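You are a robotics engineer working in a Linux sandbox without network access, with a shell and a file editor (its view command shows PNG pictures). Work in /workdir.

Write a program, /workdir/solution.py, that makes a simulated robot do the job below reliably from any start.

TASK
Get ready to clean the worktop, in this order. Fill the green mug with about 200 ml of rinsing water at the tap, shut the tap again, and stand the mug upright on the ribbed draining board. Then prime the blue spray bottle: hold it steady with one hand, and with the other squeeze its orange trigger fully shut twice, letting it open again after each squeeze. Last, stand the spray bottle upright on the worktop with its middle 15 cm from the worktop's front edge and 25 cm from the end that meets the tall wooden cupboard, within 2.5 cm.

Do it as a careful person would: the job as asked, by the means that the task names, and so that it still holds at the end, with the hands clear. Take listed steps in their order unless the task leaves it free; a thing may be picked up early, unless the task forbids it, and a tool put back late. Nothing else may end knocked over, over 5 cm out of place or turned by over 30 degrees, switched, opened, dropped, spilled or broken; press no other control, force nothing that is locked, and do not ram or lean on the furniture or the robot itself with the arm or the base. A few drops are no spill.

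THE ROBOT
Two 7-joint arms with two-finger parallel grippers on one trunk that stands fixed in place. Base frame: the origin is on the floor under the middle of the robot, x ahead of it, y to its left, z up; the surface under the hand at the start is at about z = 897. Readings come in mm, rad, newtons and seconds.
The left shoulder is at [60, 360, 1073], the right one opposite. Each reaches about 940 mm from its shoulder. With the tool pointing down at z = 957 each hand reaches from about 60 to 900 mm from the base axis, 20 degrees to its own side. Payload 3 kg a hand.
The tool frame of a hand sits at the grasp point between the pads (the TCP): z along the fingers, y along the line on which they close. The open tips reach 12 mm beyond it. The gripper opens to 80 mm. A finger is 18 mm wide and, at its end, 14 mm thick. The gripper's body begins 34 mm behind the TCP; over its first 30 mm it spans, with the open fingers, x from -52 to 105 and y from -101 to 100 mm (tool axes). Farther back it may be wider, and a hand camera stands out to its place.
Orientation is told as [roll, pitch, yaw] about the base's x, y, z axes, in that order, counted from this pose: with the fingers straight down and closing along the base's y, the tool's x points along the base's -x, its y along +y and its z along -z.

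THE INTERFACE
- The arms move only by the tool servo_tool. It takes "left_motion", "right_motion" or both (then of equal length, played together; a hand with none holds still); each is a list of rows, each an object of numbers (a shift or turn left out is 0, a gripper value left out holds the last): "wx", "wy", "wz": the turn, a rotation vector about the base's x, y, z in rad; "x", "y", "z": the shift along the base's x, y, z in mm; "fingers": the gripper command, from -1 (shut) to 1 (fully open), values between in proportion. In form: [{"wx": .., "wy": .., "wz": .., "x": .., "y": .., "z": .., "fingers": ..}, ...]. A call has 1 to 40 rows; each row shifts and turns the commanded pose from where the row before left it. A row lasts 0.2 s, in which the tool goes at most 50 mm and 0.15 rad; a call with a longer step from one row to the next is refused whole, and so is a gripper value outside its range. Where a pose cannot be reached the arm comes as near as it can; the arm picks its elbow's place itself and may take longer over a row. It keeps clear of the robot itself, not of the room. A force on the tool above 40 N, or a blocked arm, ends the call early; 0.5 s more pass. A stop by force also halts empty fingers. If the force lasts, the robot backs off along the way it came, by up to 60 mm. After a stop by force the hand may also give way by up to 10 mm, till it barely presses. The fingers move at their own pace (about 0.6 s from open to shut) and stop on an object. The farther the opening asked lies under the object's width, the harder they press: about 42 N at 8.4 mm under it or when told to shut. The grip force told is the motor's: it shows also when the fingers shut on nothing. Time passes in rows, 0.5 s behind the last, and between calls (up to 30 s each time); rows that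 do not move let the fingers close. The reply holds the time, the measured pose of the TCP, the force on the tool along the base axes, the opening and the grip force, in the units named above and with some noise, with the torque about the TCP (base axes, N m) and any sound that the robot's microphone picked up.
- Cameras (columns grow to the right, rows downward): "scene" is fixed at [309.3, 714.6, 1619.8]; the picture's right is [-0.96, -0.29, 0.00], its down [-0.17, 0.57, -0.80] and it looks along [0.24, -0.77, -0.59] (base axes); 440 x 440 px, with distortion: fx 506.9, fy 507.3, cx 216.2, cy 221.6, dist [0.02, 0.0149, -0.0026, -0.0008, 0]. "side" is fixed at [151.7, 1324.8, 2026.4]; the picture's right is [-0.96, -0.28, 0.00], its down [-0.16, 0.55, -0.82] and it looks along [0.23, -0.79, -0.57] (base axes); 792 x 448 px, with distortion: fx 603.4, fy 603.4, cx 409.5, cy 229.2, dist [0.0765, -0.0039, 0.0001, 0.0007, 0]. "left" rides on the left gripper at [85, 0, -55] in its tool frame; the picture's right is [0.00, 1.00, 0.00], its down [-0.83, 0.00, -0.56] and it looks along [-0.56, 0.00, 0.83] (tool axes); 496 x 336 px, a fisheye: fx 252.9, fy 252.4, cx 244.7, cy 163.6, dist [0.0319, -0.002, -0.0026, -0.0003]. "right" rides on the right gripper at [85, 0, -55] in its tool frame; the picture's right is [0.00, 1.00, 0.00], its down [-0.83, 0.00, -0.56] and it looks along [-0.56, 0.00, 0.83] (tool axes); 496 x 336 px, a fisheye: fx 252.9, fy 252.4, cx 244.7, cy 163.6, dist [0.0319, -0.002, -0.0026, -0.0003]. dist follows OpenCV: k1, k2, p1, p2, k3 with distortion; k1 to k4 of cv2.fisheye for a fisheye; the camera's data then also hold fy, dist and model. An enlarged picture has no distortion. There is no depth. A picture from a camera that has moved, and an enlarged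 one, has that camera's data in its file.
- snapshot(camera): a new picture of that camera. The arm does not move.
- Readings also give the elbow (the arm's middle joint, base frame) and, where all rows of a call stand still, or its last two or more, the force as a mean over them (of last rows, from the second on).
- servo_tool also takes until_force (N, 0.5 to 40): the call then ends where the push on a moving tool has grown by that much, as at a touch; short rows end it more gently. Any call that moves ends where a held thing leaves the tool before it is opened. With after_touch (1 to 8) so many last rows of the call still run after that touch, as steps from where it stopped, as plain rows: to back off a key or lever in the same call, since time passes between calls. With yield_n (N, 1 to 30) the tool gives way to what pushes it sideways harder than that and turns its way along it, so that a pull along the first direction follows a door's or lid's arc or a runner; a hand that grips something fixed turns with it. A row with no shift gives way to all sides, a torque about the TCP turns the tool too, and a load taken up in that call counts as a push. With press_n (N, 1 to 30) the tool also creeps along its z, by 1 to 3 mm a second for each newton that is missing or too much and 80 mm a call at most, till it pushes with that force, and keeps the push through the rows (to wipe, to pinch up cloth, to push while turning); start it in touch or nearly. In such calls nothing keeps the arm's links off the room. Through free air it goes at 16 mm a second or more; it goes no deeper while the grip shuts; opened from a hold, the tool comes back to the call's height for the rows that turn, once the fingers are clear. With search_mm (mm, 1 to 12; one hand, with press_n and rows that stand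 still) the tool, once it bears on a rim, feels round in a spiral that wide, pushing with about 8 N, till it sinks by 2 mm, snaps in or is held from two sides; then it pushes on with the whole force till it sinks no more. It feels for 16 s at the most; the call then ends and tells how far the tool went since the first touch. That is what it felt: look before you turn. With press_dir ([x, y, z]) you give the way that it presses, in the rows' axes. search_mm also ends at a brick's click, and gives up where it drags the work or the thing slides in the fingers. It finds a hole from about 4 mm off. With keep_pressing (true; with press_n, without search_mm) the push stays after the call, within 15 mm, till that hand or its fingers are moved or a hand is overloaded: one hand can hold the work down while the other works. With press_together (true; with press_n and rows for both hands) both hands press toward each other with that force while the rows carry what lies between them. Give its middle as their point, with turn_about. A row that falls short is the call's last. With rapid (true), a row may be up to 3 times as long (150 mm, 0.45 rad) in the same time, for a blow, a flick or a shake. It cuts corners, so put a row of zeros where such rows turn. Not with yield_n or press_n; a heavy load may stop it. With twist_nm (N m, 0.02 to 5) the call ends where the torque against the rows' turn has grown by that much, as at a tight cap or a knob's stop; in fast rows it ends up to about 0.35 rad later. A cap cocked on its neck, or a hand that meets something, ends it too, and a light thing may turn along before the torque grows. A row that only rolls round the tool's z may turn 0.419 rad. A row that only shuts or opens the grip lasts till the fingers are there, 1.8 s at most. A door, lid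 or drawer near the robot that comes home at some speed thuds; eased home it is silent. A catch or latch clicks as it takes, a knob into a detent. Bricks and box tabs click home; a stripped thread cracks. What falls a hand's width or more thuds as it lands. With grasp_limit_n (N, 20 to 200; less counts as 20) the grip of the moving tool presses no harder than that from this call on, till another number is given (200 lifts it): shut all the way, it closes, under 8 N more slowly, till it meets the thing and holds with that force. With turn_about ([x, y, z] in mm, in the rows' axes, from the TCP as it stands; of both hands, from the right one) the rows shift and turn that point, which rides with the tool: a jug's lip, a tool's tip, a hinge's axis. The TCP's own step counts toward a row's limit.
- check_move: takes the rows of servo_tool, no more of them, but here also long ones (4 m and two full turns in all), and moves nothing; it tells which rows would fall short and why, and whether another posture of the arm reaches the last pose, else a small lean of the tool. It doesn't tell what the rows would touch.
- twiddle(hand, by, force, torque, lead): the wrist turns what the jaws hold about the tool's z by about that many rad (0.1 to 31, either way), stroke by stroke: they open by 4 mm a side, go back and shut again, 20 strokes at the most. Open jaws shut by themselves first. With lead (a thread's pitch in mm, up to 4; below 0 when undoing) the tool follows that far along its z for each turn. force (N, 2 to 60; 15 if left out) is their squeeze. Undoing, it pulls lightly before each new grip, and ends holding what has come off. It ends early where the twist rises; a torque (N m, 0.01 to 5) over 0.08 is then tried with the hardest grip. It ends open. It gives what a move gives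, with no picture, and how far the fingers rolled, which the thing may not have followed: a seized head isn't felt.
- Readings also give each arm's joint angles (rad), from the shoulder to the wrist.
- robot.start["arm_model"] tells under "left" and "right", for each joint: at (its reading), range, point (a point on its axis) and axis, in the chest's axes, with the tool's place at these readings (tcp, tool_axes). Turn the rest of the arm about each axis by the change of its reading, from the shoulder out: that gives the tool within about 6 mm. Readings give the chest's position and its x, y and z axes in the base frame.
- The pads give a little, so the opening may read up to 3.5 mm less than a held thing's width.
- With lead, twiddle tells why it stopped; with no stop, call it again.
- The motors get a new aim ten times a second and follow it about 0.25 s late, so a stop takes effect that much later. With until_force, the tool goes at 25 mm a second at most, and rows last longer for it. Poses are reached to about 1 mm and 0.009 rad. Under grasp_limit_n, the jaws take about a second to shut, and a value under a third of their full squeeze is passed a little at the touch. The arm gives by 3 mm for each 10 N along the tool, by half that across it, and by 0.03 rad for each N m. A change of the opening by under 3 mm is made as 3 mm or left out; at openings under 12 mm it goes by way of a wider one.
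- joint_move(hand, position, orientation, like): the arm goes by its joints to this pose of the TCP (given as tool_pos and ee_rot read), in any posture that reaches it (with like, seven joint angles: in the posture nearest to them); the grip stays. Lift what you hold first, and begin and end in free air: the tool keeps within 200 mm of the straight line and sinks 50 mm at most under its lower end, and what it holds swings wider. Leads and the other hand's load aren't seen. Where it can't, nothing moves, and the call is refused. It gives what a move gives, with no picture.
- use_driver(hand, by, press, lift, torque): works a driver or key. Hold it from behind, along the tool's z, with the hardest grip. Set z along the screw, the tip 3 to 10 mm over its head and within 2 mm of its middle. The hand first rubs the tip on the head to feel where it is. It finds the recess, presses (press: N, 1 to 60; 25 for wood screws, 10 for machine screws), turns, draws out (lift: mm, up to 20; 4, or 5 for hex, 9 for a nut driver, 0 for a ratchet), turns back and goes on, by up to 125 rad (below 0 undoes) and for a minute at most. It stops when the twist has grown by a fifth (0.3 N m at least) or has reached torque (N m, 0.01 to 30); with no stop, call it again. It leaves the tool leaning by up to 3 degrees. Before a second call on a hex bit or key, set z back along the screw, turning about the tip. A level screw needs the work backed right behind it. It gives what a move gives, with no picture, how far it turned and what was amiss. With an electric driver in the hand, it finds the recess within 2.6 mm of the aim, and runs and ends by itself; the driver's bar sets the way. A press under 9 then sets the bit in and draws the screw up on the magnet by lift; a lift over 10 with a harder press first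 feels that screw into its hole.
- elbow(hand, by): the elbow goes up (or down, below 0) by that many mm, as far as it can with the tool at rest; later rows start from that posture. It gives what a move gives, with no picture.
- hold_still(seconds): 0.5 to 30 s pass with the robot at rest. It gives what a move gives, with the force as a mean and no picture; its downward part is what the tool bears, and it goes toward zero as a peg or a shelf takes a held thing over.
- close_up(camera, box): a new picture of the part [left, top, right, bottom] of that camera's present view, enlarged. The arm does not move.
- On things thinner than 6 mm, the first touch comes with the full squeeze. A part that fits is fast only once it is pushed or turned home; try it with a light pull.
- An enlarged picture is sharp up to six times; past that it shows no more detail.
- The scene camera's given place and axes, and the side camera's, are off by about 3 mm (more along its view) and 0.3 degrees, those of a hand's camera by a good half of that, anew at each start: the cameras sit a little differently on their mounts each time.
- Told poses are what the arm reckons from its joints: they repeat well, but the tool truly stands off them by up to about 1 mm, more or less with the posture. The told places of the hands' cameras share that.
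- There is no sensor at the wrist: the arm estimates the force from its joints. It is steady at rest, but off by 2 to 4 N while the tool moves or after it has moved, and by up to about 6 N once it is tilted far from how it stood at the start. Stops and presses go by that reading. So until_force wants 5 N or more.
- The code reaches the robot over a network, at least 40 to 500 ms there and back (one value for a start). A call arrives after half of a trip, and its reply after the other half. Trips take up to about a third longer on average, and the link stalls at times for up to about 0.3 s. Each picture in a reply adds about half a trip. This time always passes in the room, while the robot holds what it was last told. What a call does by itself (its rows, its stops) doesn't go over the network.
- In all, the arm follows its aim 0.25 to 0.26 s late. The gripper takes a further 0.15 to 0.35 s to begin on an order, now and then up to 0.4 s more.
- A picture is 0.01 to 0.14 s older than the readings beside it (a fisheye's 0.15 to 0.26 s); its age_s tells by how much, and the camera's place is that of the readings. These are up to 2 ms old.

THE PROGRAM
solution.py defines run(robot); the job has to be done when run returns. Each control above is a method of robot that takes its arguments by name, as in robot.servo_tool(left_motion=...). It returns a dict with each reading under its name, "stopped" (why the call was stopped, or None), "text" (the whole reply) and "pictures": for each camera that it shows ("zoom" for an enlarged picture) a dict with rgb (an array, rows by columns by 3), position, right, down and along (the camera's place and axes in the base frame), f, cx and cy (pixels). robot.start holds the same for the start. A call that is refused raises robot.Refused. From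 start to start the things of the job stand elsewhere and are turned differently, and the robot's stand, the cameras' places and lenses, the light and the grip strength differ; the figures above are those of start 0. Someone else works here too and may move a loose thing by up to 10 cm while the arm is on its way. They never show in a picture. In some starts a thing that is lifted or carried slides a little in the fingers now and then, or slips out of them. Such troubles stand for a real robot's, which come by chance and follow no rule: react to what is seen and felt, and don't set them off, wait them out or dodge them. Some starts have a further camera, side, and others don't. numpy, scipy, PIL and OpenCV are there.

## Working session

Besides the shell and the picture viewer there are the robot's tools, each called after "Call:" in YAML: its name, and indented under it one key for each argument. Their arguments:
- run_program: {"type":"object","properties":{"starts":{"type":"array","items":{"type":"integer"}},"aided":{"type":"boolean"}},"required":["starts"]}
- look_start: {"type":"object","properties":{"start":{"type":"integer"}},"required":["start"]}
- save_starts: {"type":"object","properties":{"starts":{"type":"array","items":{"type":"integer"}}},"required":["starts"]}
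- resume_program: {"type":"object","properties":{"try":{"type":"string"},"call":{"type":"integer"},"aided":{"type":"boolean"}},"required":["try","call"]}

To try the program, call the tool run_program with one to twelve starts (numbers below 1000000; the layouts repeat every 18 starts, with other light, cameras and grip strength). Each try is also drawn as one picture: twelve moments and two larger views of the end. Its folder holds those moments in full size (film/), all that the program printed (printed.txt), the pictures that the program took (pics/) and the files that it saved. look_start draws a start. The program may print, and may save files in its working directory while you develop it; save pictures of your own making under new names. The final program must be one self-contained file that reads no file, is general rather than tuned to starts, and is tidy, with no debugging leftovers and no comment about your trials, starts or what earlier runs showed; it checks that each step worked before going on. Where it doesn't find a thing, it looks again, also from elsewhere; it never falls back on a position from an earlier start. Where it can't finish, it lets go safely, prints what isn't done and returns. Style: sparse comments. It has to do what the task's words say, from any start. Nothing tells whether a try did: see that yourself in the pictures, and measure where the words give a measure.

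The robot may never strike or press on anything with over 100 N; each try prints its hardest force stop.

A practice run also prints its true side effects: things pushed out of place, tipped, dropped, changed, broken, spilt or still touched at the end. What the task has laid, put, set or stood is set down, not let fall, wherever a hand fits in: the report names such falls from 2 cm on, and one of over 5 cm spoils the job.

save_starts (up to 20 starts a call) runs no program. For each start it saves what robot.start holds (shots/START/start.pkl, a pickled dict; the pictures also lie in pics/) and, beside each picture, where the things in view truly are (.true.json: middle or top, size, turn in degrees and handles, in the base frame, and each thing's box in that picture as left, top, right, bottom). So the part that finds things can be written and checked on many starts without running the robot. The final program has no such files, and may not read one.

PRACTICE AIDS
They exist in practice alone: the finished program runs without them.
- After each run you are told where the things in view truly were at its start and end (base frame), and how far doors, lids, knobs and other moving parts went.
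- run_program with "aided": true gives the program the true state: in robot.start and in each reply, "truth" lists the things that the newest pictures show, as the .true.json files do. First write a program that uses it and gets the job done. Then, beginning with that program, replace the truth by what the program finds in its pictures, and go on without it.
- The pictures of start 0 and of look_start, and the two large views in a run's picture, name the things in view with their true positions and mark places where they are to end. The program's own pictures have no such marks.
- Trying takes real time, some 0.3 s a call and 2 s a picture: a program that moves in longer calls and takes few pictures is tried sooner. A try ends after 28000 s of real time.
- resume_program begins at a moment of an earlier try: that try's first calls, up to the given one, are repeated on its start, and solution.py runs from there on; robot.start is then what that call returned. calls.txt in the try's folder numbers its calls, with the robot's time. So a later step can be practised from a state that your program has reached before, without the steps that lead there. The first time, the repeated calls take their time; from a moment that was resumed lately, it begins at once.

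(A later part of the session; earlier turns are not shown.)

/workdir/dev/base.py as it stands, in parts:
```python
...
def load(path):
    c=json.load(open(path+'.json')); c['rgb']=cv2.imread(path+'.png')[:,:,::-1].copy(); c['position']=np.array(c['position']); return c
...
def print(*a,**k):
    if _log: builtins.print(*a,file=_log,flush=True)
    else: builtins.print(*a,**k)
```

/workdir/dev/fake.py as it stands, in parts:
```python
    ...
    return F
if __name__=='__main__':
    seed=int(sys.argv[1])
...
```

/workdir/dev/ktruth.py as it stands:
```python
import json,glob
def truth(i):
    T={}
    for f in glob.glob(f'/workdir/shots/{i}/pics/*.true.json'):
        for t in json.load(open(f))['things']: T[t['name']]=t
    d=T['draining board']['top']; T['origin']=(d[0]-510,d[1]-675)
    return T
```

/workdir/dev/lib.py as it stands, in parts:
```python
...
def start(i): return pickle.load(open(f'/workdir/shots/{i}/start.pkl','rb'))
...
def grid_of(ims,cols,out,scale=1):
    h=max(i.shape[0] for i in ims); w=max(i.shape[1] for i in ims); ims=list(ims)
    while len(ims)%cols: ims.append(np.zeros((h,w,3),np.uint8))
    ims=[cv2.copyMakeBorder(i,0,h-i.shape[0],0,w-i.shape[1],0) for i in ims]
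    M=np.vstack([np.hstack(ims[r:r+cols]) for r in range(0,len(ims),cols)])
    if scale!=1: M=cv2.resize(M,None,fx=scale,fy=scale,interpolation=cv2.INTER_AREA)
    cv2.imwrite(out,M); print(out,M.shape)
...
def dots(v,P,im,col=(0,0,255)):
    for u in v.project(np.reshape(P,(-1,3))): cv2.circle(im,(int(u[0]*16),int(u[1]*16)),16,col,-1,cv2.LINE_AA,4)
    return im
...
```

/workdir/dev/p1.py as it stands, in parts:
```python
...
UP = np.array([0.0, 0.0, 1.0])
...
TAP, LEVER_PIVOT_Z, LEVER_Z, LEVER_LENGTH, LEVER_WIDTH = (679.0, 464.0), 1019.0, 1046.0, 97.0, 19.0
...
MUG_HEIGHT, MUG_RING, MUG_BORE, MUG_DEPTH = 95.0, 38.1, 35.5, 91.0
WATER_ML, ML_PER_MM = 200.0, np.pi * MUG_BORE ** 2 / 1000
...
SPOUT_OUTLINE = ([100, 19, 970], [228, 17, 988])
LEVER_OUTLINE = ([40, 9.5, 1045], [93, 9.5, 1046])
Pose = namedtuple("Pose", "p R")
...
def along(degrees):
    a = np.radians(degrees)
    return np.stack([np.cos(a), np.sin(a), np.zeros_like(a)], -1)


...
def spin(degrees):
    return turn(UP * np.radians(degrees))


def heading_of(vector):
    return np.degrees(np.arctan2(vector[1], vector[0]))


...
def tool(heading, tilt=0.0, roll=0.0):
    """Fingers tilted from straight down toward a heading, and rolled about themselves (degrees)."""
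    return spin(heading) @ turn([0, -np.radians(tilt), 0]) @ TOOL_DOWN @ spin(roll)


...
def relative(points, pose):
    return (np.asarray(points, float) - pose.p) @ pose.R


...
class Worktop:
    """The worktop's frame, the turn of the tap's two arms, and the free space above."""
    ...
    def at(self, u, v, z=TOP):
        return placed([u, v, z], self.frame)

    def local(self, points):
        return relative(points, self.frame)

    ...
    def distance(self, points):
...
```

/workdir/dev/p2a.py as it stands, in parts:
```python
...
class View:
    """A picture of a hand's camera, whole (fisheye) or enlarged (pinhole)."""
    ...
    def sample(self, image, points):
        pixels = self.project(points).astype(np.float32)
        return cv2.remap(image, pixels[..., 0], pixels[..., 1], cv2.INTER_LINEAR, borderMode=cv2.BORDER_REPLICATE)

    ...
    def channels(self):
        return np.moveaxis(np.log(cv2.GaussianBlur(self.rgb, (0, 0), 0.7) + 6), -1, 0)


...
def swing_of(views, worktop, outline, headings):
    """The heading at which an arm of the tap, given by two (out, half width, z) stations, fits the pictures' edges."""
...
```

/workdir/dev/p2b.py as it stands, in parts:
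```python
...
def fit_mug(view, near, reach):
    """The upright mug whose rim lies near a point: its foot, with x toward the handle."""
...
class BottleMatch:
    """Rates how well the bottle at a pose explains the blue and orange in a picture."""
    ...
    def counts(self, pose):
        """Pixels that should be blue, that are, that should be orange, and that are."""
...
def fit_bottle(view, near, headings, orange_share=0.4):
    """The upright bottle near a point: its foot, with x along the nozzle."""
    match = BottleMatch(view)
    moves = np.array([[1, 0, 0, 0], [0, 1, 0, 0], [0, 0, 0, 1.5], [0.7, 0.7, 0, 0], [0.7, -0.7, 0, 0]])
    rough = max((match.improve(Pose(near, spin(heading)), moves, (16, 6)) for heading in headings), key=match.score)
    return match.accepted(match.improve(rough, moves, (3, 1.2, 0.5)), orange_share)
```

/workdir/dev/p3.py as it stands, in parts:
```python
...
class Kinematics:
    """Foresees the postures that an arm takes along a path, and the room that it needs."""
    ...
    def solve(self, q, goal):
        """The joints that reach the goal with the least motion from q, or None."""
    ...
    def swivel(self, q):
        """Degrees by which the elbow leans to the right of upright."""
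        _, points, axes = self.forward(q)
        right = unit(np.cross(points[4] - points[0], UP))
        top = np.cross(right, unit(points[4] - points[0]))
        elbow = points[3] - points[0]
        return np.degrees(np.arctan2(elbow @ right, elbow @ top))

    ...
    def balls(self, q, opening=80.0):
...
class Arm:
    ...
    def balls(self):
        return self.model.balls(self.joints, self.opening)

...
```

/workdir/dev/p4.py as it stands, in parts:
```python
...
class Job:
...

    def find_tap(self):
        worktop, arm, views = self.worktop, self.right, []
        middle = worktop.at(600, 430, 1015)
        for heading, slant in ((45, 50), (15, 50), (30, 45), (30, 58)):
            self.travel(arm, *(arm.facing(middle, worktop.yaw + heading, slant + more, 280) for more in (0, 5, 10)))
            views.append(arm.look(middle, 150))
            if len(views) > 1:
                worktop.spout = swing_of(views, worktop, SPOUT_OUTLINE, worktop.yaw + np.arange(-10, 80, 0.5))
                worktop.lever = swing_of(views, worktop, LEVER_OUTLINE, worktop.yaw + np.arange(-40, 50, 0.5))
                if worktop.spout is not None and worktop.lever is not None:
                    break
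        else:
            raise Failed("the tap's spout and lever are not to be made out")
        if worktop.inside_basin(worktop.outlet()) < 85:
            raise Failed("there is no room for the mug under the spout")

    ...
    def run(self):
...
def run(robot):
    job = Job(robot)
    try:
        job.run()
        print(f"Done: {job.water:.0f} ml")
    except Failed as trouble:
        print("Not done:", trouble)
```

```bash
cd /workdir; cat > dev/ev.py <<'E'
import sys; sys.path.insert(0,'/workdir/dev')
from lib import *
def views(pat):
    for d in sorted(glob.glob(f'/workdir/runs/{pat}/views.pkl'),key=lambda d:(d.split('_start')[0],int(d.split('start')[-1].split('/')[0]))):
        for e in pickle.load(open(d,'rb')):
            v=View.__new__(View); v.rgb=cv2.imdecode(e['rgb'],1).astype(np.float32)
            for k in('position','axes','focal','centre','fisheye'): setattr(v,k,e[k])
            v.size=np.array(v.rgb.shape[1::-1]); v.run=d.split('/')[-2]; v.n=e['n']; v.by=e['by']; v.args=e['args']; v.truth=e['truth']; v.hand=Pose(*e['hand'])
            m=v.truth.get('mug'); v.mug=m and Pose(np.array(m['centre'])-19*along(m['yaw'])-47*UP,spin(m['yaw']))
            b=v.truth.get('spray bottle'); v.bottle=b and Pose(np.array(b['centre'])+3.5*along(b['yaw'])-135*UP,spin(b['yaw']+180))
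            v.start=int(v.run.split('start')[1]); yield v
E
python - <<'E'
import sys; sys.path.insert(0,'/workdir/dev')
from ev import *
for v in views('009_*'):
    if v.by[0]=='mug_near' and v.by[1]=='carry_mug' and v.mug:
        m=fit_mug(v,v.args[0],15)
        print(v.run,v.n,'h%.0f'%(v.hand.p[2]-v.mug.p[2]),None if m is None else (m.p-v.mug.p).round(1),end=' | ')
        if v.hand.p[2]-v.mug.p[2]<150: print()
print()
for v in views('009_*'):
    if v.by[0]=='check_bottle' and v.bottle:
        n=v.args[0]-130*UP; M=BottleMatch(v); m=fit_bottle(v,n,[heading_of(v.bottle.R[:,0])],0)
        print(v.run[4:],v.n,'d%.0f'%np.linalg.norm((v.hand.p-v.bottle.p)[:2]),None if m is None else (relative(m.p,v.bottle)[:2].round(1),round(heading_of((v.bottle.R.T@m.R)[:,0]))),'exp',relative(n,v.bottle)[:2].round(1),M.counts(m or v.bottle))
E
```

```text
009_start1 41 h187 [2.5 1.2 1.6] | 009_start1 44 h121 [1.9 0.8 1. ] | 
009_start1 84 h186 [-1.1 -2.   1.2] | 009_start1 87 h120 [-0.8 -1.7  1. ] | 
009_start2 46 h185 [ 0.8 -1.7  0.8] | 009_start2 49 h119 [ 0.6 -1.1  0.3] | 
009_start2 89 h186 [-1.2 -1.4  1. ] | 009_start2 92 h120 [-0.7 -0.9  0.5] | 
009_start3 46 h186 [-0.6 -0.6  0.5] | 009_start3 49 h121 None | 
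009_start3 63 h185 [-1.6 -0.6  0.9] | 009_start3 66 h120 [-1.8 -0.7  0.4] | 
009_start3 106 h186 [0.  1.2 0.3] | 009_start3 109 h120 [0.4 1.4 0. ] | 
009_start5 41 h187 [ 1.9 -0.   0.5] | 009_start5 44 h121 [ 1.4 -0.4  0.3] | 
009_start5 84 h186 [-0.5 -1.6  0.5] | 009_start5 87 h120 [-0.6 -0.9  0.4] | 
009_start6 47 h185 [-0.2 -1.8  0.4] | 009_start6 50 h120 [-0.  -1.6 -0.2] | 
009_start6 91 h186 [-1.5 -2.   0.5] | 009_start6 94 h120 [-1.3 -1.9  0.6] | 
009_start7 42 h186 [1.  1.  1.1] | 009_start7 45 h120 [1.5 0.8 0.5] | 
009_start8 58 h185 [0.6 0.3 0.5] | 009_start8 61 h120 [0.9 1.1 0.3] | 
009_start8 101 h186 [1.  1.  0.6] | 009_start8 104 h119 [1.2 1.3 0. ] | 
009_start14 40 h187 [ 2.  -0.2  1.1] | 009_start14 43 h120 [ 1.1 -0.5  0.5] | 

start1 18 d147 (array([1.6, 0.8]), 1) exp [-3.2 -1.5] [15974, 13650, 970, 306]
start1 21 d87 (array([1.3, 1.5]), 3) exp [-3.1  0.2] [29397, 25462, 1638, 631]
start1 130 d135 (array([3. , 1.3]), 2) exp [ 8.1 -1.9] [17827, 16233, 1063, 54]
start2 24 d146 (array([2.9, 3. ]), 5) exp [-2.3  0.8] [16017, 13276, 977, 522]
start2 27 d87 (array([3.2, 0.6]), -3) exp [-2.3  1.4] [28365, 21947, 1490, 833]
start2 134 d137 (array([3.6, 2.2]), 6) exp [7.3 0.6] [17489, 15113, 1046, 421]
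start3 24 d145 (array([ 4.6, -2.7]), -4) exp [-1.1 -0.3] [16362, 13169, 1024, 530]
start3 27 d85 (array([ 4.2, -2.4]), -2) exp [-1.1 -0.7] [24858, 20548, 1448, 797]
start3 153 d146 (array([6.3, 3.1]), 5) exp [-1.8  1.3] [16048, 13919, 998, 429]
start5 18 d143 (array([3.6, 2. ]), 6) exp [ 0.8 -0.2] [16520, 13427, 982, 516]
start5 21 d83 (array([ 3.4, -0.1]), -3) exp [0.7 0.8] [30780, 23871, 1571, 974]
start5 129 d135 (array([3.5, 2.1]), 7) exp [8.1 0.3] [17492, 15336, 1080, 446]
start6 24 d141 (array([5.3, 1.8]), 4) exp [2.9 2.1] [16272, 13558, 975, 476]
start6 27 d82 (array([2.9, 3.4]), 6) exp [2.9 1.9] [29307, 24709, 1630, 820]
start6 137 d138 (array([4.6, 1.6]), 4) exp [ 6.9 -0.3] [17351, 15343, 1034, 434]
start7 18 d143 (array([2. , 2.2]), 6) exp [1.1 0.3] [16808, 13848, 1018, 518]
start7 21 d83 (array([2.8, 3.6]), 8) exp [1.1 1.2] [28531, 24062, 1587, 773]
start8 18 d142 (array([3.3, 1.8]), 5) exp [1.5 1.6] [16699, 13867, 1028, 493]
start8 21 d82 (array([2.7, 3.9]), 8) exp [1.5 1.6] [28131, 23681, 1572, 764]
start8 35 d142 (array([4.7, 1.9]), 6) exp [2.  0.9] [16620, 13751, 993, 506]
start8 38 d83 (array([3.8, 3.3]), 9) exp [2.  1.4] [27585, 23087, 1560, 801]
start8 147 d135 (array([ 5.4, -0.3]), -1) exp [8.8 1.8] [17688, 15671, 1046, 362]
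start14 18 d144 (array([3.5, 2.4]), 5) exp [0.5 1.7] [16781, 13968, 1029, 518]
start14 21 d84 (array([2. , 3.6]), 8) exp [0.5 2. ] [27057, 22587, 1543, 803]
```

```bash
cd /workdir; python - <<'E'
import sys; sys.path.insert(0,'/workdir/dev')
from lib import *
s=start(7); ch=Pose(np.array(s['chest position']),np.array(s['chest axes']).T); K=Kinematics(s['arm_model']['right'],ch); W=Worktop(250,-450,0)
np.set_printoptions(precision=2)
for p,q in (([747.1,-247.7,1005.8],[0.1,0.4,0.0,1.9,0.5,0.5,-0.9]),([747.4,-247.7,925],[0.1,0.5,0.1,1.9,0.6,0.4,-1.]),([745.3,-244.4,858.4],[0.1,0.6,0.1,1.9,0.7,0.3,-1.1]),([734.2,-253.2,884.6],[0.1,0.5,0.1,2.,0.7,0.3,-1.1])):
    q=K.solve(np.array(q),Pose(np.array(p),tool(40.2,28))); B=K.balls(q,6); d=W.distance(B[:,:3])-B[:,3]; i=np.argsort(d)[:3]
    print(q,round(K.swivel(q)),i,d[i],B[i[0]])
print(W.at(509,259), W.local([747,-247.7,0]))
E
sed -n 44,52p runs/009_start7/calls.txt | cut -c1-200; grep -n "#48\|#52" runs/009_start7/log.txt | sed 's/.*stopped/stopped/'; ls runs/009_start7/film
```

```text
[ 0.11  0.35  0.03  1.9   0.5   0.53 -0.95] 1 [12 11  8] [-0.97 62.22 67.82] [ 252.83 -390.97 1340.45   60.  ]
[ 0.07  0.49  0.09  1.91  0.59  0.38 -1.06] 2 [12 43 11] [-0.1  37.11 45.95] [ 287.71 -390.1  1311.56   60.  ]
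[ 0.07  0.62  0.12  1.89  0.69  0.28 -1.18] 4 [12 43 22] [ 4.1  20.44 29.76] [ 317.17 -385.9  1280.03   60.  ]
[ 0.07  0.53  0.11  1.95  0.69  0.31 -1.18] 3 [12 43 14] [ 0.21 12.37 31.7 ] [ 298.83 -389.79 1300.47   60.  ]
[ 759. -191.  900.] [497.  202.3   0. ]
44 87.0 s hold_still
45 87.4 s close_up
46 90.4 s servo_tool
47 91.9 s servo_tool
48 99.2 s servo_tool
49 108.2 s servo_tool
50 116.2 s servo_tool
51 117.6 s servo_tool
52 119.6 s servo_tool
stopped in row 32 (right hand): the arm was blocked; the commanded pose is now the measured one
stopped in row 6 (right hand): the arm was blocked; the commanded pose is now the measured one
00_0s.png
01_13s.png
02_19s.png
03_30s.png
04_45s.png
05_56s.png
06_62s.png
07_78s.png
08_92s.png
09_108s.png
10_116s.png
11_139s.png
```

View /workdir/runs/009_start7/film.png

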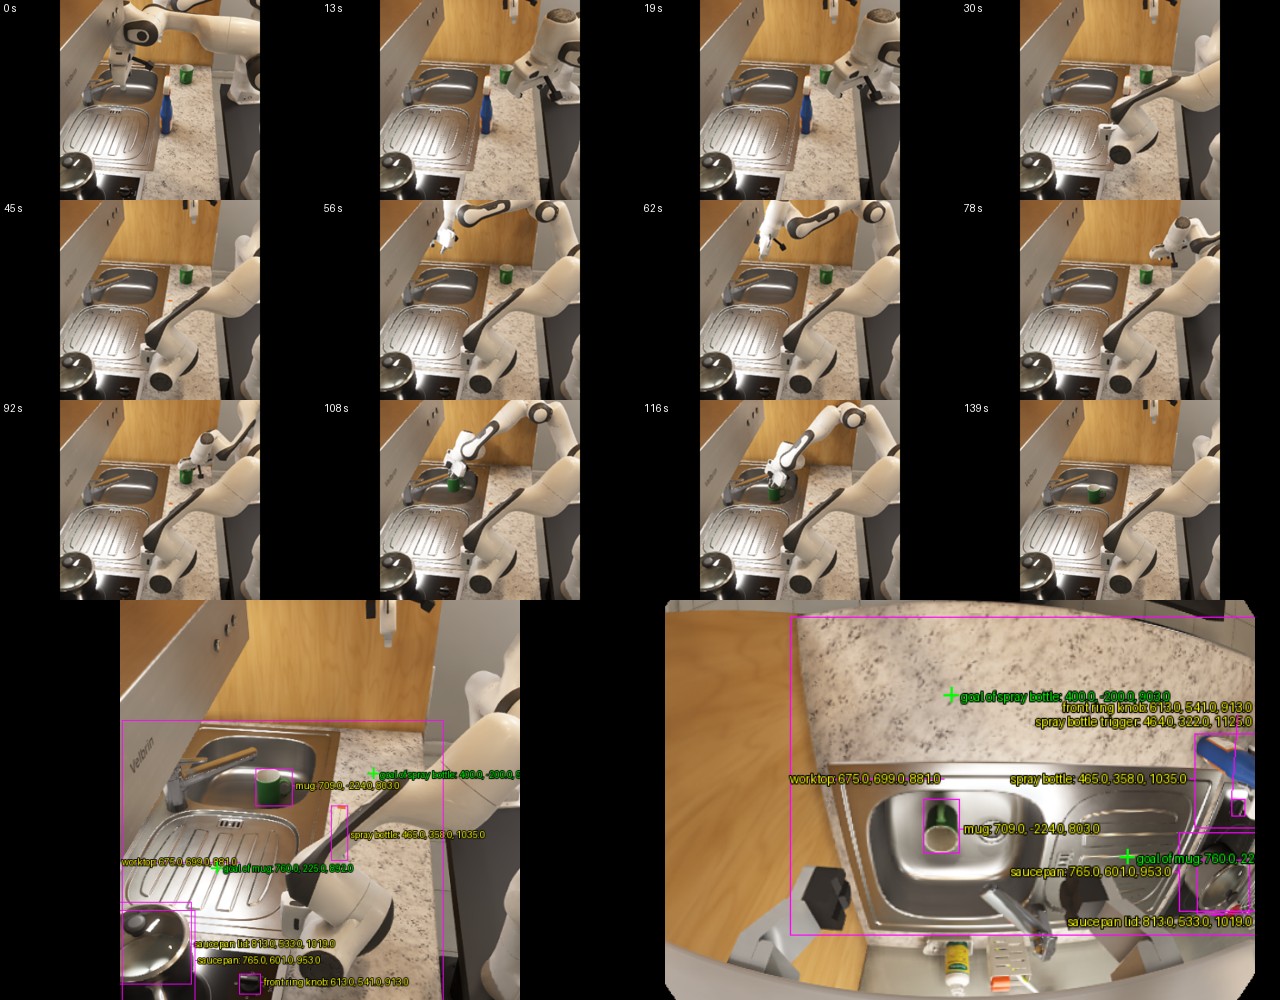

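```bash
cd /workdir; for s in 1 2 3 5 6 8; do echo -n "s$s "; sed -n '/^squeeze_twice/,/^place_bottle/p' runs/009_start$s/log.txt | grep -B1 HEARD | grep -v "^--" | sed 's/.* w\([0-9.]*\) g\([0-9.]*\) F\(\[[^]]*\]\).*/w\1 g\2 F\3/; s/ *HEARD//' | tr '\n' ' ' | cut -c1-200;  sed -n '/^squeeze_twice/,/^place_bottle/p' runs/009_start$s/log.txt | grep "TRUTH\|match" | sed 's/.*bot/   bot/' | tr '\n' ' '; echo; done; sed -n '/^run_tap/,/^find_mug/p' runs/009_start5/log.txt | cut -c1-100 | head -10;  sed -n '/^run_tap/,/^find_mug/p' runs/009_start8/log.txt | cut -c1-100 | head -10
```

```text
s1 w51.8 g29.7 F[-0.8  3.   2.6]  'click' heard: click w52.0 g28.2 F[-0.8  2.   3.5]  'click' heard: click 
   bot [ 464.4   38.5 1035. ] h-97 t0 lev -0.0 trig -0.0   match P([464.2  39.2 900.7] h-100) [11690, 10972, 12735, 8904] 
s2 w52.8 g25.1 F[ 0.3 -3.5  0.1]  'click' heard: click w52.8 g25.0 F[ 0.4 -4.6  0. ]  'click' heard: click 
   bot [ 464.5   37.5 1035. ] h-99 t0 lev -0.0 trig -0.0   match P([464.6  37.9 901.4] h-100) [11760, 10852, 12739, 9070] 
s3 w52.4 g35.9 F[-2.1 -1.1 -1. ]  'click' heard: click w52.3 g34.9 F[ 1.  -1.2 -1.1]  'click' heard: click 
   bot [ 463.7   28.4 1035. ] h-102 t0 lev -0.0 trig -0.0   match P([464.2  28.  899.3] h-100) [11422, 10758, 12470, 9533] 
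s5 w52.1 g43.3 F[ 0.7 -1.2 -0.4]  'click' heard: click w52.1 g42.9 F[1.1 0.9 2.5]  'click' heard: click 
   bot [ 466.6   36.4 1035. ] h-100 t0 lev 0.1 trig -0.0   match P([466.6  36.6 900.7] h-100) [11513, 10634, 12832, 9628] 
s6 w51.2 g22.4 F[2.2 0.8 0.2]  'click' heard: click w51.0 g22.5 F[ 2.3  0.7 -0.9]  'click' heard: click 
   bot [ 465.7   37.4 1035. ] h-101 t0 lev -0.0 trig -0.0   match P([465.8  36.6 898.7] h-100) [11347, 10823, 12375, 8726] 
s8 w52.0 g18.8 F[ 4.7  0.7 -0.1]  'click' heard: click w52.0 g20.5 F[ 3.  -1.4  0.8]  'click' heard: click 
   bot [ 465.7   37.4 1035. ] h-102 t0 lev -0.0 trig -0.0   match P([466.   37.8 900. ] h-100) [11604, 10757, 12676, 9272] 
run_tap 3.9
   #55 t107 r servo n8 p[ 799.3    7.5 1082.7] e1.4 w50.2 g0.1 F[0.7 1.9 1.6] q[ 1.1  0.7 -0.7  1.5 
  approach -> opt(0.0,None) cpu0.0
   #56 t110 r servo n13 p[ 842.9    8.  1048.1] e0.8 w50.2 g0.1 F[0.1 2.7 0.2] q[ 0.9  0.9 -0.6  1.3
   #57 t112 r servo n1 p[ 842.5    9.6 1048.2] e1.5 w19.4 g43.5 F[0.3 4.5 0. ] q[ 0.9  0.9 -0.6  1.3
   #58 t117 r servo n26 p[ 842.1    9.2 1047.5] e4.6 w19.0 g44.4 F[7.3 6.7 6. ] q[ 0.9  0.9 -0.7  1.
   #59 t119 r servo n2 p[ 842.1    9.3 1047.8] e1.9 w19.0 g44.3 F[4.3 6.7 0.8] q[ 0.9  0.9 -0.7  1.3
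   #60 t120 r servo n1 p[ 842.1    9.2 1047.9] e1.9 w50.2 g0.1 F[2.  3.5 0.6] q[ 0.9  0.9 -0.6  1.3 
   #61 t122 r servo n6 p[ 799.4    7.4 1081.8] e1.0 w50.2 g0.1 F[-0.2  2.8 -0.3] q[ 1.   0.7 -0.7  1
find_mug
run_tap 3.9
   #72 t144 r servo n8 p[ 797.7    7.2 1081.2] e0.8 w49.8 g0.0 F[2.2 1.5 0.6] q[ 1.2  0.8 -0.9  1.5 
  approach -> opt(0.0,None) cpu0.0
   #73 t147 r servo n13 p[ 840.5    9.7 1047.7] e1.1 w49.8 g0.1 F[2.9 0.  0.1] q[ 1.   1.  -0.8  1.3
   #74 t149 r servo n1 p[ 840.5    9.5 1047.8] e1.0 w19.2 g19.5 F[2.7 0.3 0.5] q[ 1.   1.  -0.8  1.3
   #75 t155 r servo n26 p[ 840.2    9.4 1046.8] e3.6 w19.2 g19.8 F[4.5 0.4 4.9] q[ 1.   1.  -0.8  1.
   #76 t156 r servo n2 p[ 840.2    9.4 1047.2] e1.2 w19.2 g19.5 F[1.7 0.2 3.2] q[ 1.   1.  -0.8  1.3
   #77 t158 r servo n1 p[ 840.3    9.5 1046.3] e0.8 w50.2 g0.1 F[0.9 1.1 1. ] q[ 1.   1.  -0.8  1.3 
   #78 t160 r servo n6 p[ 797.1    7.3 1081.2] e1.3 w50.2 g0.0 F[2.  0.7 0.1] q[ 1.2  0.8 -0.9  1.5 
find_mug
```

```bash
cd /workdir; export OMP_NUM_THREADS=1; cat > dev/ew.py <<'E'
import sys; sys.path.insert(0,'/workdir/dev')
from ev import *
def prof(view,mug):
    red,_,blue=view.channels()
    rim,depths=mug.p+MUG_HEIGHT*UP,np.arange(3,MUG_DEPTH,0.25)
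    far=rim+MUG_BORE*along(heading_of(rim-view.position)+np.arange(-48,48,0.5))
    tint=view.sample(blue-red,far-depths[:,None,None]*UP); tint=cv2.blur(tint,(12,8))[:,6::12]
    st=np.median(tint[12:]-tint[:-12],axis=1); i=st.argmax(); o=st.copy(); o[max(i-24,0):i+24]=0
    return f'{(MUG_DEPTH-depths[i+6])*ML_PER_MM:.0f}:{st.max():.2f}/{o.max():.2f}'
last=None
for v in views(sys.argv[1]):
    if v.by[0]=='mug_near' and v.by[1]=='find_mug':
        m=fit_mug(v,v.args[0],15)
        if v.run!=last: print('\n'+v.run,end=' '); last=v.run
        if m is not None and not (m.p[2]>890 and m.p[0]<580): print(prof(v,m),end='  ')
print()
E
python dev/ew.py '009_*'
cat > dev/et.py <<'E'
import sys; sys.path.insert(0,'/workdir/dev')
from ev import *
import itertools
for run,vs in itertools.groupby([v for v in views(sys.argv[1]) if v.by[0]=='find_tap'],key=lambda v:v.run):
    vs=list(vs)[:2]; W0=Worktop(*truth(vs[0].start%18)['origin'],0)
    est=W0.local(vs[0].args[0])-[600,430,1015]
    print(run,'frame err',est[:2],[ [swing_of(x,W0,o,h) for x in (vs,vs[:1],vs[1:])] for o,h in ((SPOUT_OUTLINE,np.arange(-10,80,.5)),(LEVER_OUTLINE,np.arange(-40,50,.5)))].__repr__().replace('np.float64',''))
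E
python dev/et.py '009_*'
```

```text
009_start1 321:0.00/0.00  119:0.15/0.00  194:0.15/0.01  194:0.15/0.00  194:0.15/0.01  196:0.13/0.01  
009_start2 60:0.01/0.01  113:0.15/0.01  200:0.14/0.01  199:0.13/0.01  200:0.14/0.01  200:0.13/0.01  
009_start3 27:0.01/0.01  112:0.17/0.01  199:0.17/0.01  199:0.17/0.01  199:0.17/0.01  202:0.13/0.02  
009_start5 7:0.01/0.01  109:0.17/0.00  202:0.15/0.01  201:0.14/0.01  202:0.15/0.01  203:0.15/0.01  
009_start6 32:0.02/0.01  122:0.14/0.01  199:0.14/0.01  199:0.14/0.01  199:0.14/0.01  200:0.12/0.01  
009_start7 
009_start8 7:0.01/0.00  120:0.15/0.01  196:0.14/0.01  196:0.14/0.01  196:0.14/0.01  197:0.12/0.01  
009_start14 46:0.01/0.01  
009_start1 frame err [-2.2  1. ] [[(37.5), (36.5), (42.0)], [(3.0), (2.5), (4.0)]]
009_start2 frame err [-1.4  1. ] [[(37.5), (35.5), (38.0)], [(3.0), (2.5), (4.5)]]
009_start3 frame err [-0.4 -1.1] [[(37.5), (36.5), (0.5)], [(3.5), (3.0), (4.5)]]
009_start5 frame err [ 0.5 -2.8] [[(38.0), (38.0), (1.0)], [(4.5), (4.0), (5.0)]]
009_start6 frame err [-0.2  3.1] [[(37.5), (36.5), (37.5)], [(3.5), (3.0), (4.0)]]
009_start7 frame err [ 1.7 -2.3] [[(38.0), (38.0), (40.5)], [(2.5), (2.0), (4.0)]]
009_start8 frame err [-0.1 -0.1] [[(38.0), (36.5), (40.5)], [(3.0), (2.5), (4.0)]]
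009_start14 frame err [-0.5 -1.5] [[(38.0), (36.5), (0.5)], [(3.0), (2.5), (4.0)]]
```

```bash
cd /workdir; export OMP_NUM_THREADS=1; cat > dev/et.py <<'E'
import sys; sys.path.insert(0,'/workdir/dev')
from ev import *
import itertools
def scores(views,worktop,outline,headings):
    stations,sc=np.linspace(*outline,30),np.ones(len(headings))
    for view in views:
        colours=view.col
        for i,heading in enumerate(headings):
            middle=worktop.at(*TAP,0)-stations[:,:1]*along(heading)+stations[:,2:]*UP
            sides=np.array([1,-1])[:,None,None]*along(heading+90)
            inner,outer=(view.sample(colours,middle+sides*(stations[:,1:2]+by)) for by in(-1.5,1.5))
            steps=np.linalg.norm((inner-outer).reshape(2,6,5,3).mean(2),axis=-1)
            sc[i]*=np.sqrt(steps.clip(0,0.8)).mean(1).prod()**(1/len(views))
    return sc
R=[]
for run,vs in itertools.groupby([v for v in views(sys.argv[1]) if v.by[0]=='find_tap'],key=lambda v:v.run):
    vs=list(vs)[:2]; W0=Worktop(*truth(vs[0].start%18)['origin'],0)
    for v in vs: v.col=np.stack(v.channels(),-1)
    R.append((vs,W0))
def rep(o,h):
    A=[]
    for vs,W in R:
        s=scores(vs,W,o,h); i=s.argmax(); A.append([h[i],s[i],s[np.abs(h-h[i])>6].max()])
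    A=np.array(A); print(o,'h %.1f sd %.1f  score %.2f min %.2f  worst ratio %.2f'%(A[:,0].mean(),A[:,0].std(),A[:,1].mean(),A[:,1].min(),(A[:,2]/A[:,1]).max()))
if __name__=='__main__':
    for dz in(-6,-3,0,3):
        for dw in(-1,0,1): rep(([40,9.5+dw,1045+dz],[93,9.5+dw,1046+dz]),np.arange(-40,50,.5))
    for dz in(-8,-4,0,4):
        for dw in(-2,0,2): rep(([100,19+dw,970+dz],[228,17+dw,988+dz]),np.arange(-10,80,.5))
    ims=[]
    for vs,W in R[3:5]:
        for v in vs:
            im=bgr(v)
            for o,h in((SPOUT_OUTLINE,36.9),(LEVER_OUTLINE,5)):
                st=np.linspace(*o,8); mid=W.at(*TAP,0)-st[:,:1]*along(h)+st[:,2:]*UP
                for sg in(1,-1): dots(v,mid+sg*st[:,1:2]*along(h+90),im)
            ims.append(im)
    grid_of(ims,2,'/workdir/view/tap9.png')
E
python dev/et.py '009_*'
```

```text
([40, 8.5, 1039], [93, 8.5, 1040]) h 26.6 sd 0.6  score 0.31 min 0.29  worst ratio 0.82
([40, 9.5, 1039], [93, 9.5, 1040]) h 26.2 sd 1.0  score 0.30 min 0.28  worst ratio 0.81
([40, 10.5, 1039], [93, 10.5, 1040]) h 25.7 sd 0.8  score 0.30 min 0.27  worst ratio 0.91
([40, 8.5, 1042], [93, 8.5, 1043]) h 26.2 sd 0.4  score 0.32 min 0.30  worst ratio 0.89
([40, 9.5, 1042], [93, 9.5, 1043]) h 26.7 sd 0.9  score 0.30 min 0.29  worst ratio 0.96
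([40, 10.5, 1042], [93, 10.5, 1043]) h 24.5 sd 8.2  score 0.32 min 0.31  worst ratio 0.98
([40, 8.5, 1045], [93, 8.5, 1046]) h 6.3 sd 7.8  score 0.35 min 0.29  worst ratio 1.00
([40, 9.5, 1045], [93, 9.5, 1046]) h 3.2 sd 0.6  score 0.43 min 0.40  worst ratio 0.84
([40, 10.5, 1045], [93, 10.5, 1046]) h 4.0 sd 0.2  score 0.38 min 0.34  worst ratio 0.88
([40, 8.5, 1048], [93, 8.5, 1049]) h 5.6 sd 0.7  score 0.39 min 0.35  worst ratio 0.92
([40, 9.5, 1048], [93, 9.5, 1049]) h 5.7 sd 0.5  score 0.43 min 0.38  worst ratio 0.85
([40, 10.5, 1048], [93, 10.5, 1049]) h 5.7 sd 0.5  score 0.36 min 0.35  worst ratio 0.82
([100, 17, 962], [228, 15, 980]) h 38.3 sd 0.2  score 0.33 min 0.30  worst ratio 0.77
([100, 19, 962], [228, 17, 980]) h 38.6 sd 0.5  score 0.29 min 0.27  worst ratio 0.86
([100, 21, 962], [228, 19, 980]) h 26.2 sd 7.5  score 0.25 min 0.22  worst ratio 0.99
([100, 17, 966], [228, 15, 984]) h 38.3 sd 0.5  score 0.32 min 0.27  worst ratio 0.84
([100, 19, 966], [228, 17, 984]) h 38.1 sd 0.3  score 0.32 min 0.28  worst ratio 0.79
([100, 21, 966], [228, 19, 984]) h 37.6 sd 0.3  score 0.29 min 0.26  worst ratio 0.96
([100, 17, 970], [228, 15, 988]) h 38.6 sd 0.2  score 0.34 min 0.30  worst ratio 0.76
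([100, 19, 970], [228, 17, 988]) h 37.8 sd 0.2  score 0.35 min 0.32  worst ratio 0.72
([100, 21, 970], [228, 19, 988]) h 37.2 sd 0.2  score 0.40 min 0.35  worst ratio 0.62
([100, 17, 974], [228, 15, 992]) h 38.4 sd 0.2  score 0.35 min 0.31  worst ratio 0.83
([100, 19, 974], [228, 17, 992]) h 37.0 sd 0.5  score 0.36 min 0.32  worst ratio 0.72
([100, 21, 974], [228, 19, 992]) h 37.2 sd 0.5  score 0.43 min 0.41  worst ratio 0.58
/workdir/view/tap9.png (992, 992, 3)
```

View /workdir/view/tap9.png

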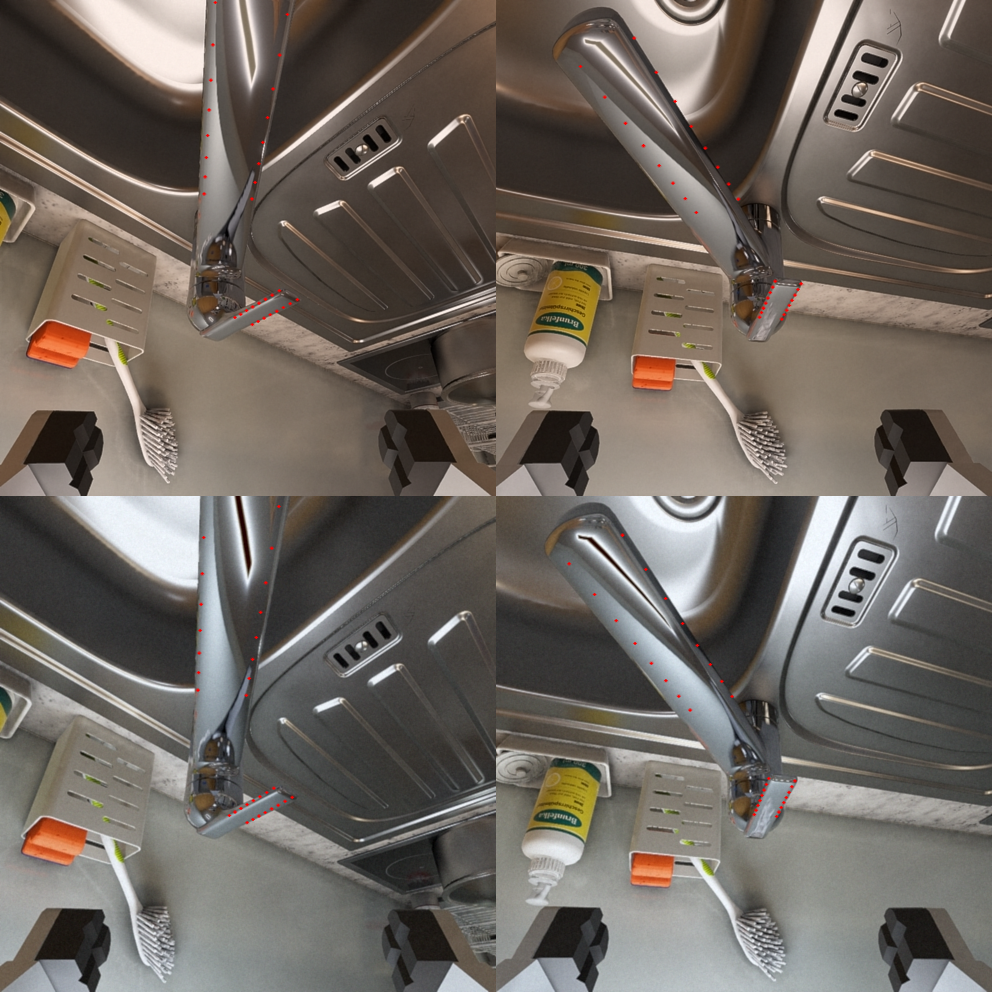

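```bash
cd /workdir; export OMP_NUM_THREADS=1; cat > dev/et2.py <<'E'
import sys; sys.path.insert(0,'/workdir/dev')
from ev import *
import itertools
def scores(views,worktop,outline,headings,eps,k,tol,pw):
    stations,sc=np.linspace(*outline,30),np.zeros(len(headings))
    offs=np.arange(-tol,tol+.1,0.75)
    for view in views:
        for i,heading in enumerate(headings):
            a,n=along(heading),along(heading+90)
            middle=worktop.at(*TAP,0)-stations[:,:1]*a+stations[:,2:]*UP
            spots=np.array([middle+(side*stations[:,1:2]+o)*n for side in(-1,1) for o in offs])
            ac,al=(np.abs(view.sample(view.g,spots+0.8*d)-view.sample(view.g,spots-0.8*d)) for d in(n,a))
            e=(ac/(ac+k*al+eps))**pw
            sc[i]+=e.reshape(2,len(offs),30).mean(2).max(1).prod()**.5/len(views)
    return sc
R=[]; rng=np.random.default_rng(0)
for run,vs in itertools.groupby([v for v in views(sys.argv[1]) if v.by[0]=='find_tap'],key=lambda v:v.run):
    vs=list(vs)[:2]; o=np.array(truth(vs[0].start%18)['origin'])
    for v in vs: v.g=v.channels().mean(0)
    for _ in range(2): R.append((vs,Worktop(*(o+rng.uniform(-3.5,3.5,2)),0)))
def rep(o,h,*p):
    A=[]
    for vs,W in R:
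        s=scores(vs,W,o,h,*p); i=s.argmax(); A.append([h[i],s[i],s[np.abs(h-h[i])>7].max()])
    A=np.array(A); print(o[0],p,'h %.1f sd %.1f  score %.2f min %.2f  worst ratio %.2f  false max %.2f'%(A[:,0].mean(),A[:,0].std(),A[:,1].mean(),A[:,1].min(),(A[:,2]/A[:,1]).max(),A[:,2].max()))
for p in ((.03,3,1.5,2),(.06,3,1.5,2),(.06,6,1.5,2),(.12,6,1.5,2),(.06,6,0.75,2),(.06,6,2.25,2),(.06,6,1.5,3),(.06,12,1.5,2)):
    rep(([35,9.5,1046],[93,9.5,1047.5]),np.arange(-40,50,1.),*p)
for p in ((.06,6,1.5,2),(.12,6,1.5,2)):
  for o in (([100,21,974],[228,19,992]),([100,22,976],[215,21,992]),([100,23,972],[215,22,988])):
    rep(o,np.arange(-10,80,1.),*p)
E
python dev/et2.py '009_*'
```

```text
[35, 9.5, 1046] (0.03, 3, 1.5, 2) h 3.6 sd 1.5  score 0.51 min 0.41  worst ratio 0.49  false max 0.23
[35, 9.5, 1046] (0.06, 3, 1.5, 2) h 3.7 sd 1.4  score 0.42 min 0.32  worst ratio 0.50  false max 0.19
[35, 9.5, 1046] (0.06, 6, 1.5, 2) h 3.6 sd 1.5  score 0.34 min 0.24  worst ratio 0.41  false max 0.12
[35, 9.5, 1046] (0.12, 6, 1.5, 2) h 3.8 sd 1.4  score 0.25 min 0.17  worst ratio 0.43  false max 0.09
[35, 9.5, 1046] (0.06, 6, 0.75, 2) h 3.9 sd 1.5  score 0.33 min 0.23  worst ratio 0.43  false max 0.12
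[35, 9.5, 1046] (0.06, 6, 2.25, 2) h 3.0 sd 1.2  score 0.36 min 0.28  worst ratio 0.40  false max 0.13
[35, 9.5, 1046] (0.06, 6, 1.5, 3) h 3.7 sd 1.5  score 0.23 min 0.14  worst ratio 0.36  false max 0.06
[35, 9.5, 1046] (0.06, 12, 1.5, 2) h 3.5 sd 1.6  score 0.26 min 0.17  worst ratio 0.38  false max 0.08
[100, 21, 974] (0.06, 6, 1.5, 2) h 36.9 sd 0.7  score 0.32 min 0.28  worst ratio 0.47  false max 0.14
[100, 22, 976] (0.06, 6, 1.5, 2) h 36.8 sd 0.6  score 0.31 min 0.28  worst ratio 0.46  false max 0.13
[100, 23, 972] (0.06, 6, 1.5, 2) h 36.8 sd 0.8  score 0.23 min 0.21  worst ratio 0.63  false max 0.14
[100, 21, 974] (0.12, 6, 1.5, 2) h 37.0 sd 0.6  score 0.23 min 0.22  worst ratio 0.46  false max 0.11
[100, 22, 976] (0.12, 6, 1.5, 2) h 36.8 sd 0.6  score 0.24 min 0.22  worst ratio 0.46  false max 0.10
[100, 23, 972] (0.12, 6, 1.5, 2) h 36.8 sd 0.8  score 0.18 min 0.16  worst ratio 0.64  false max 0.11
```

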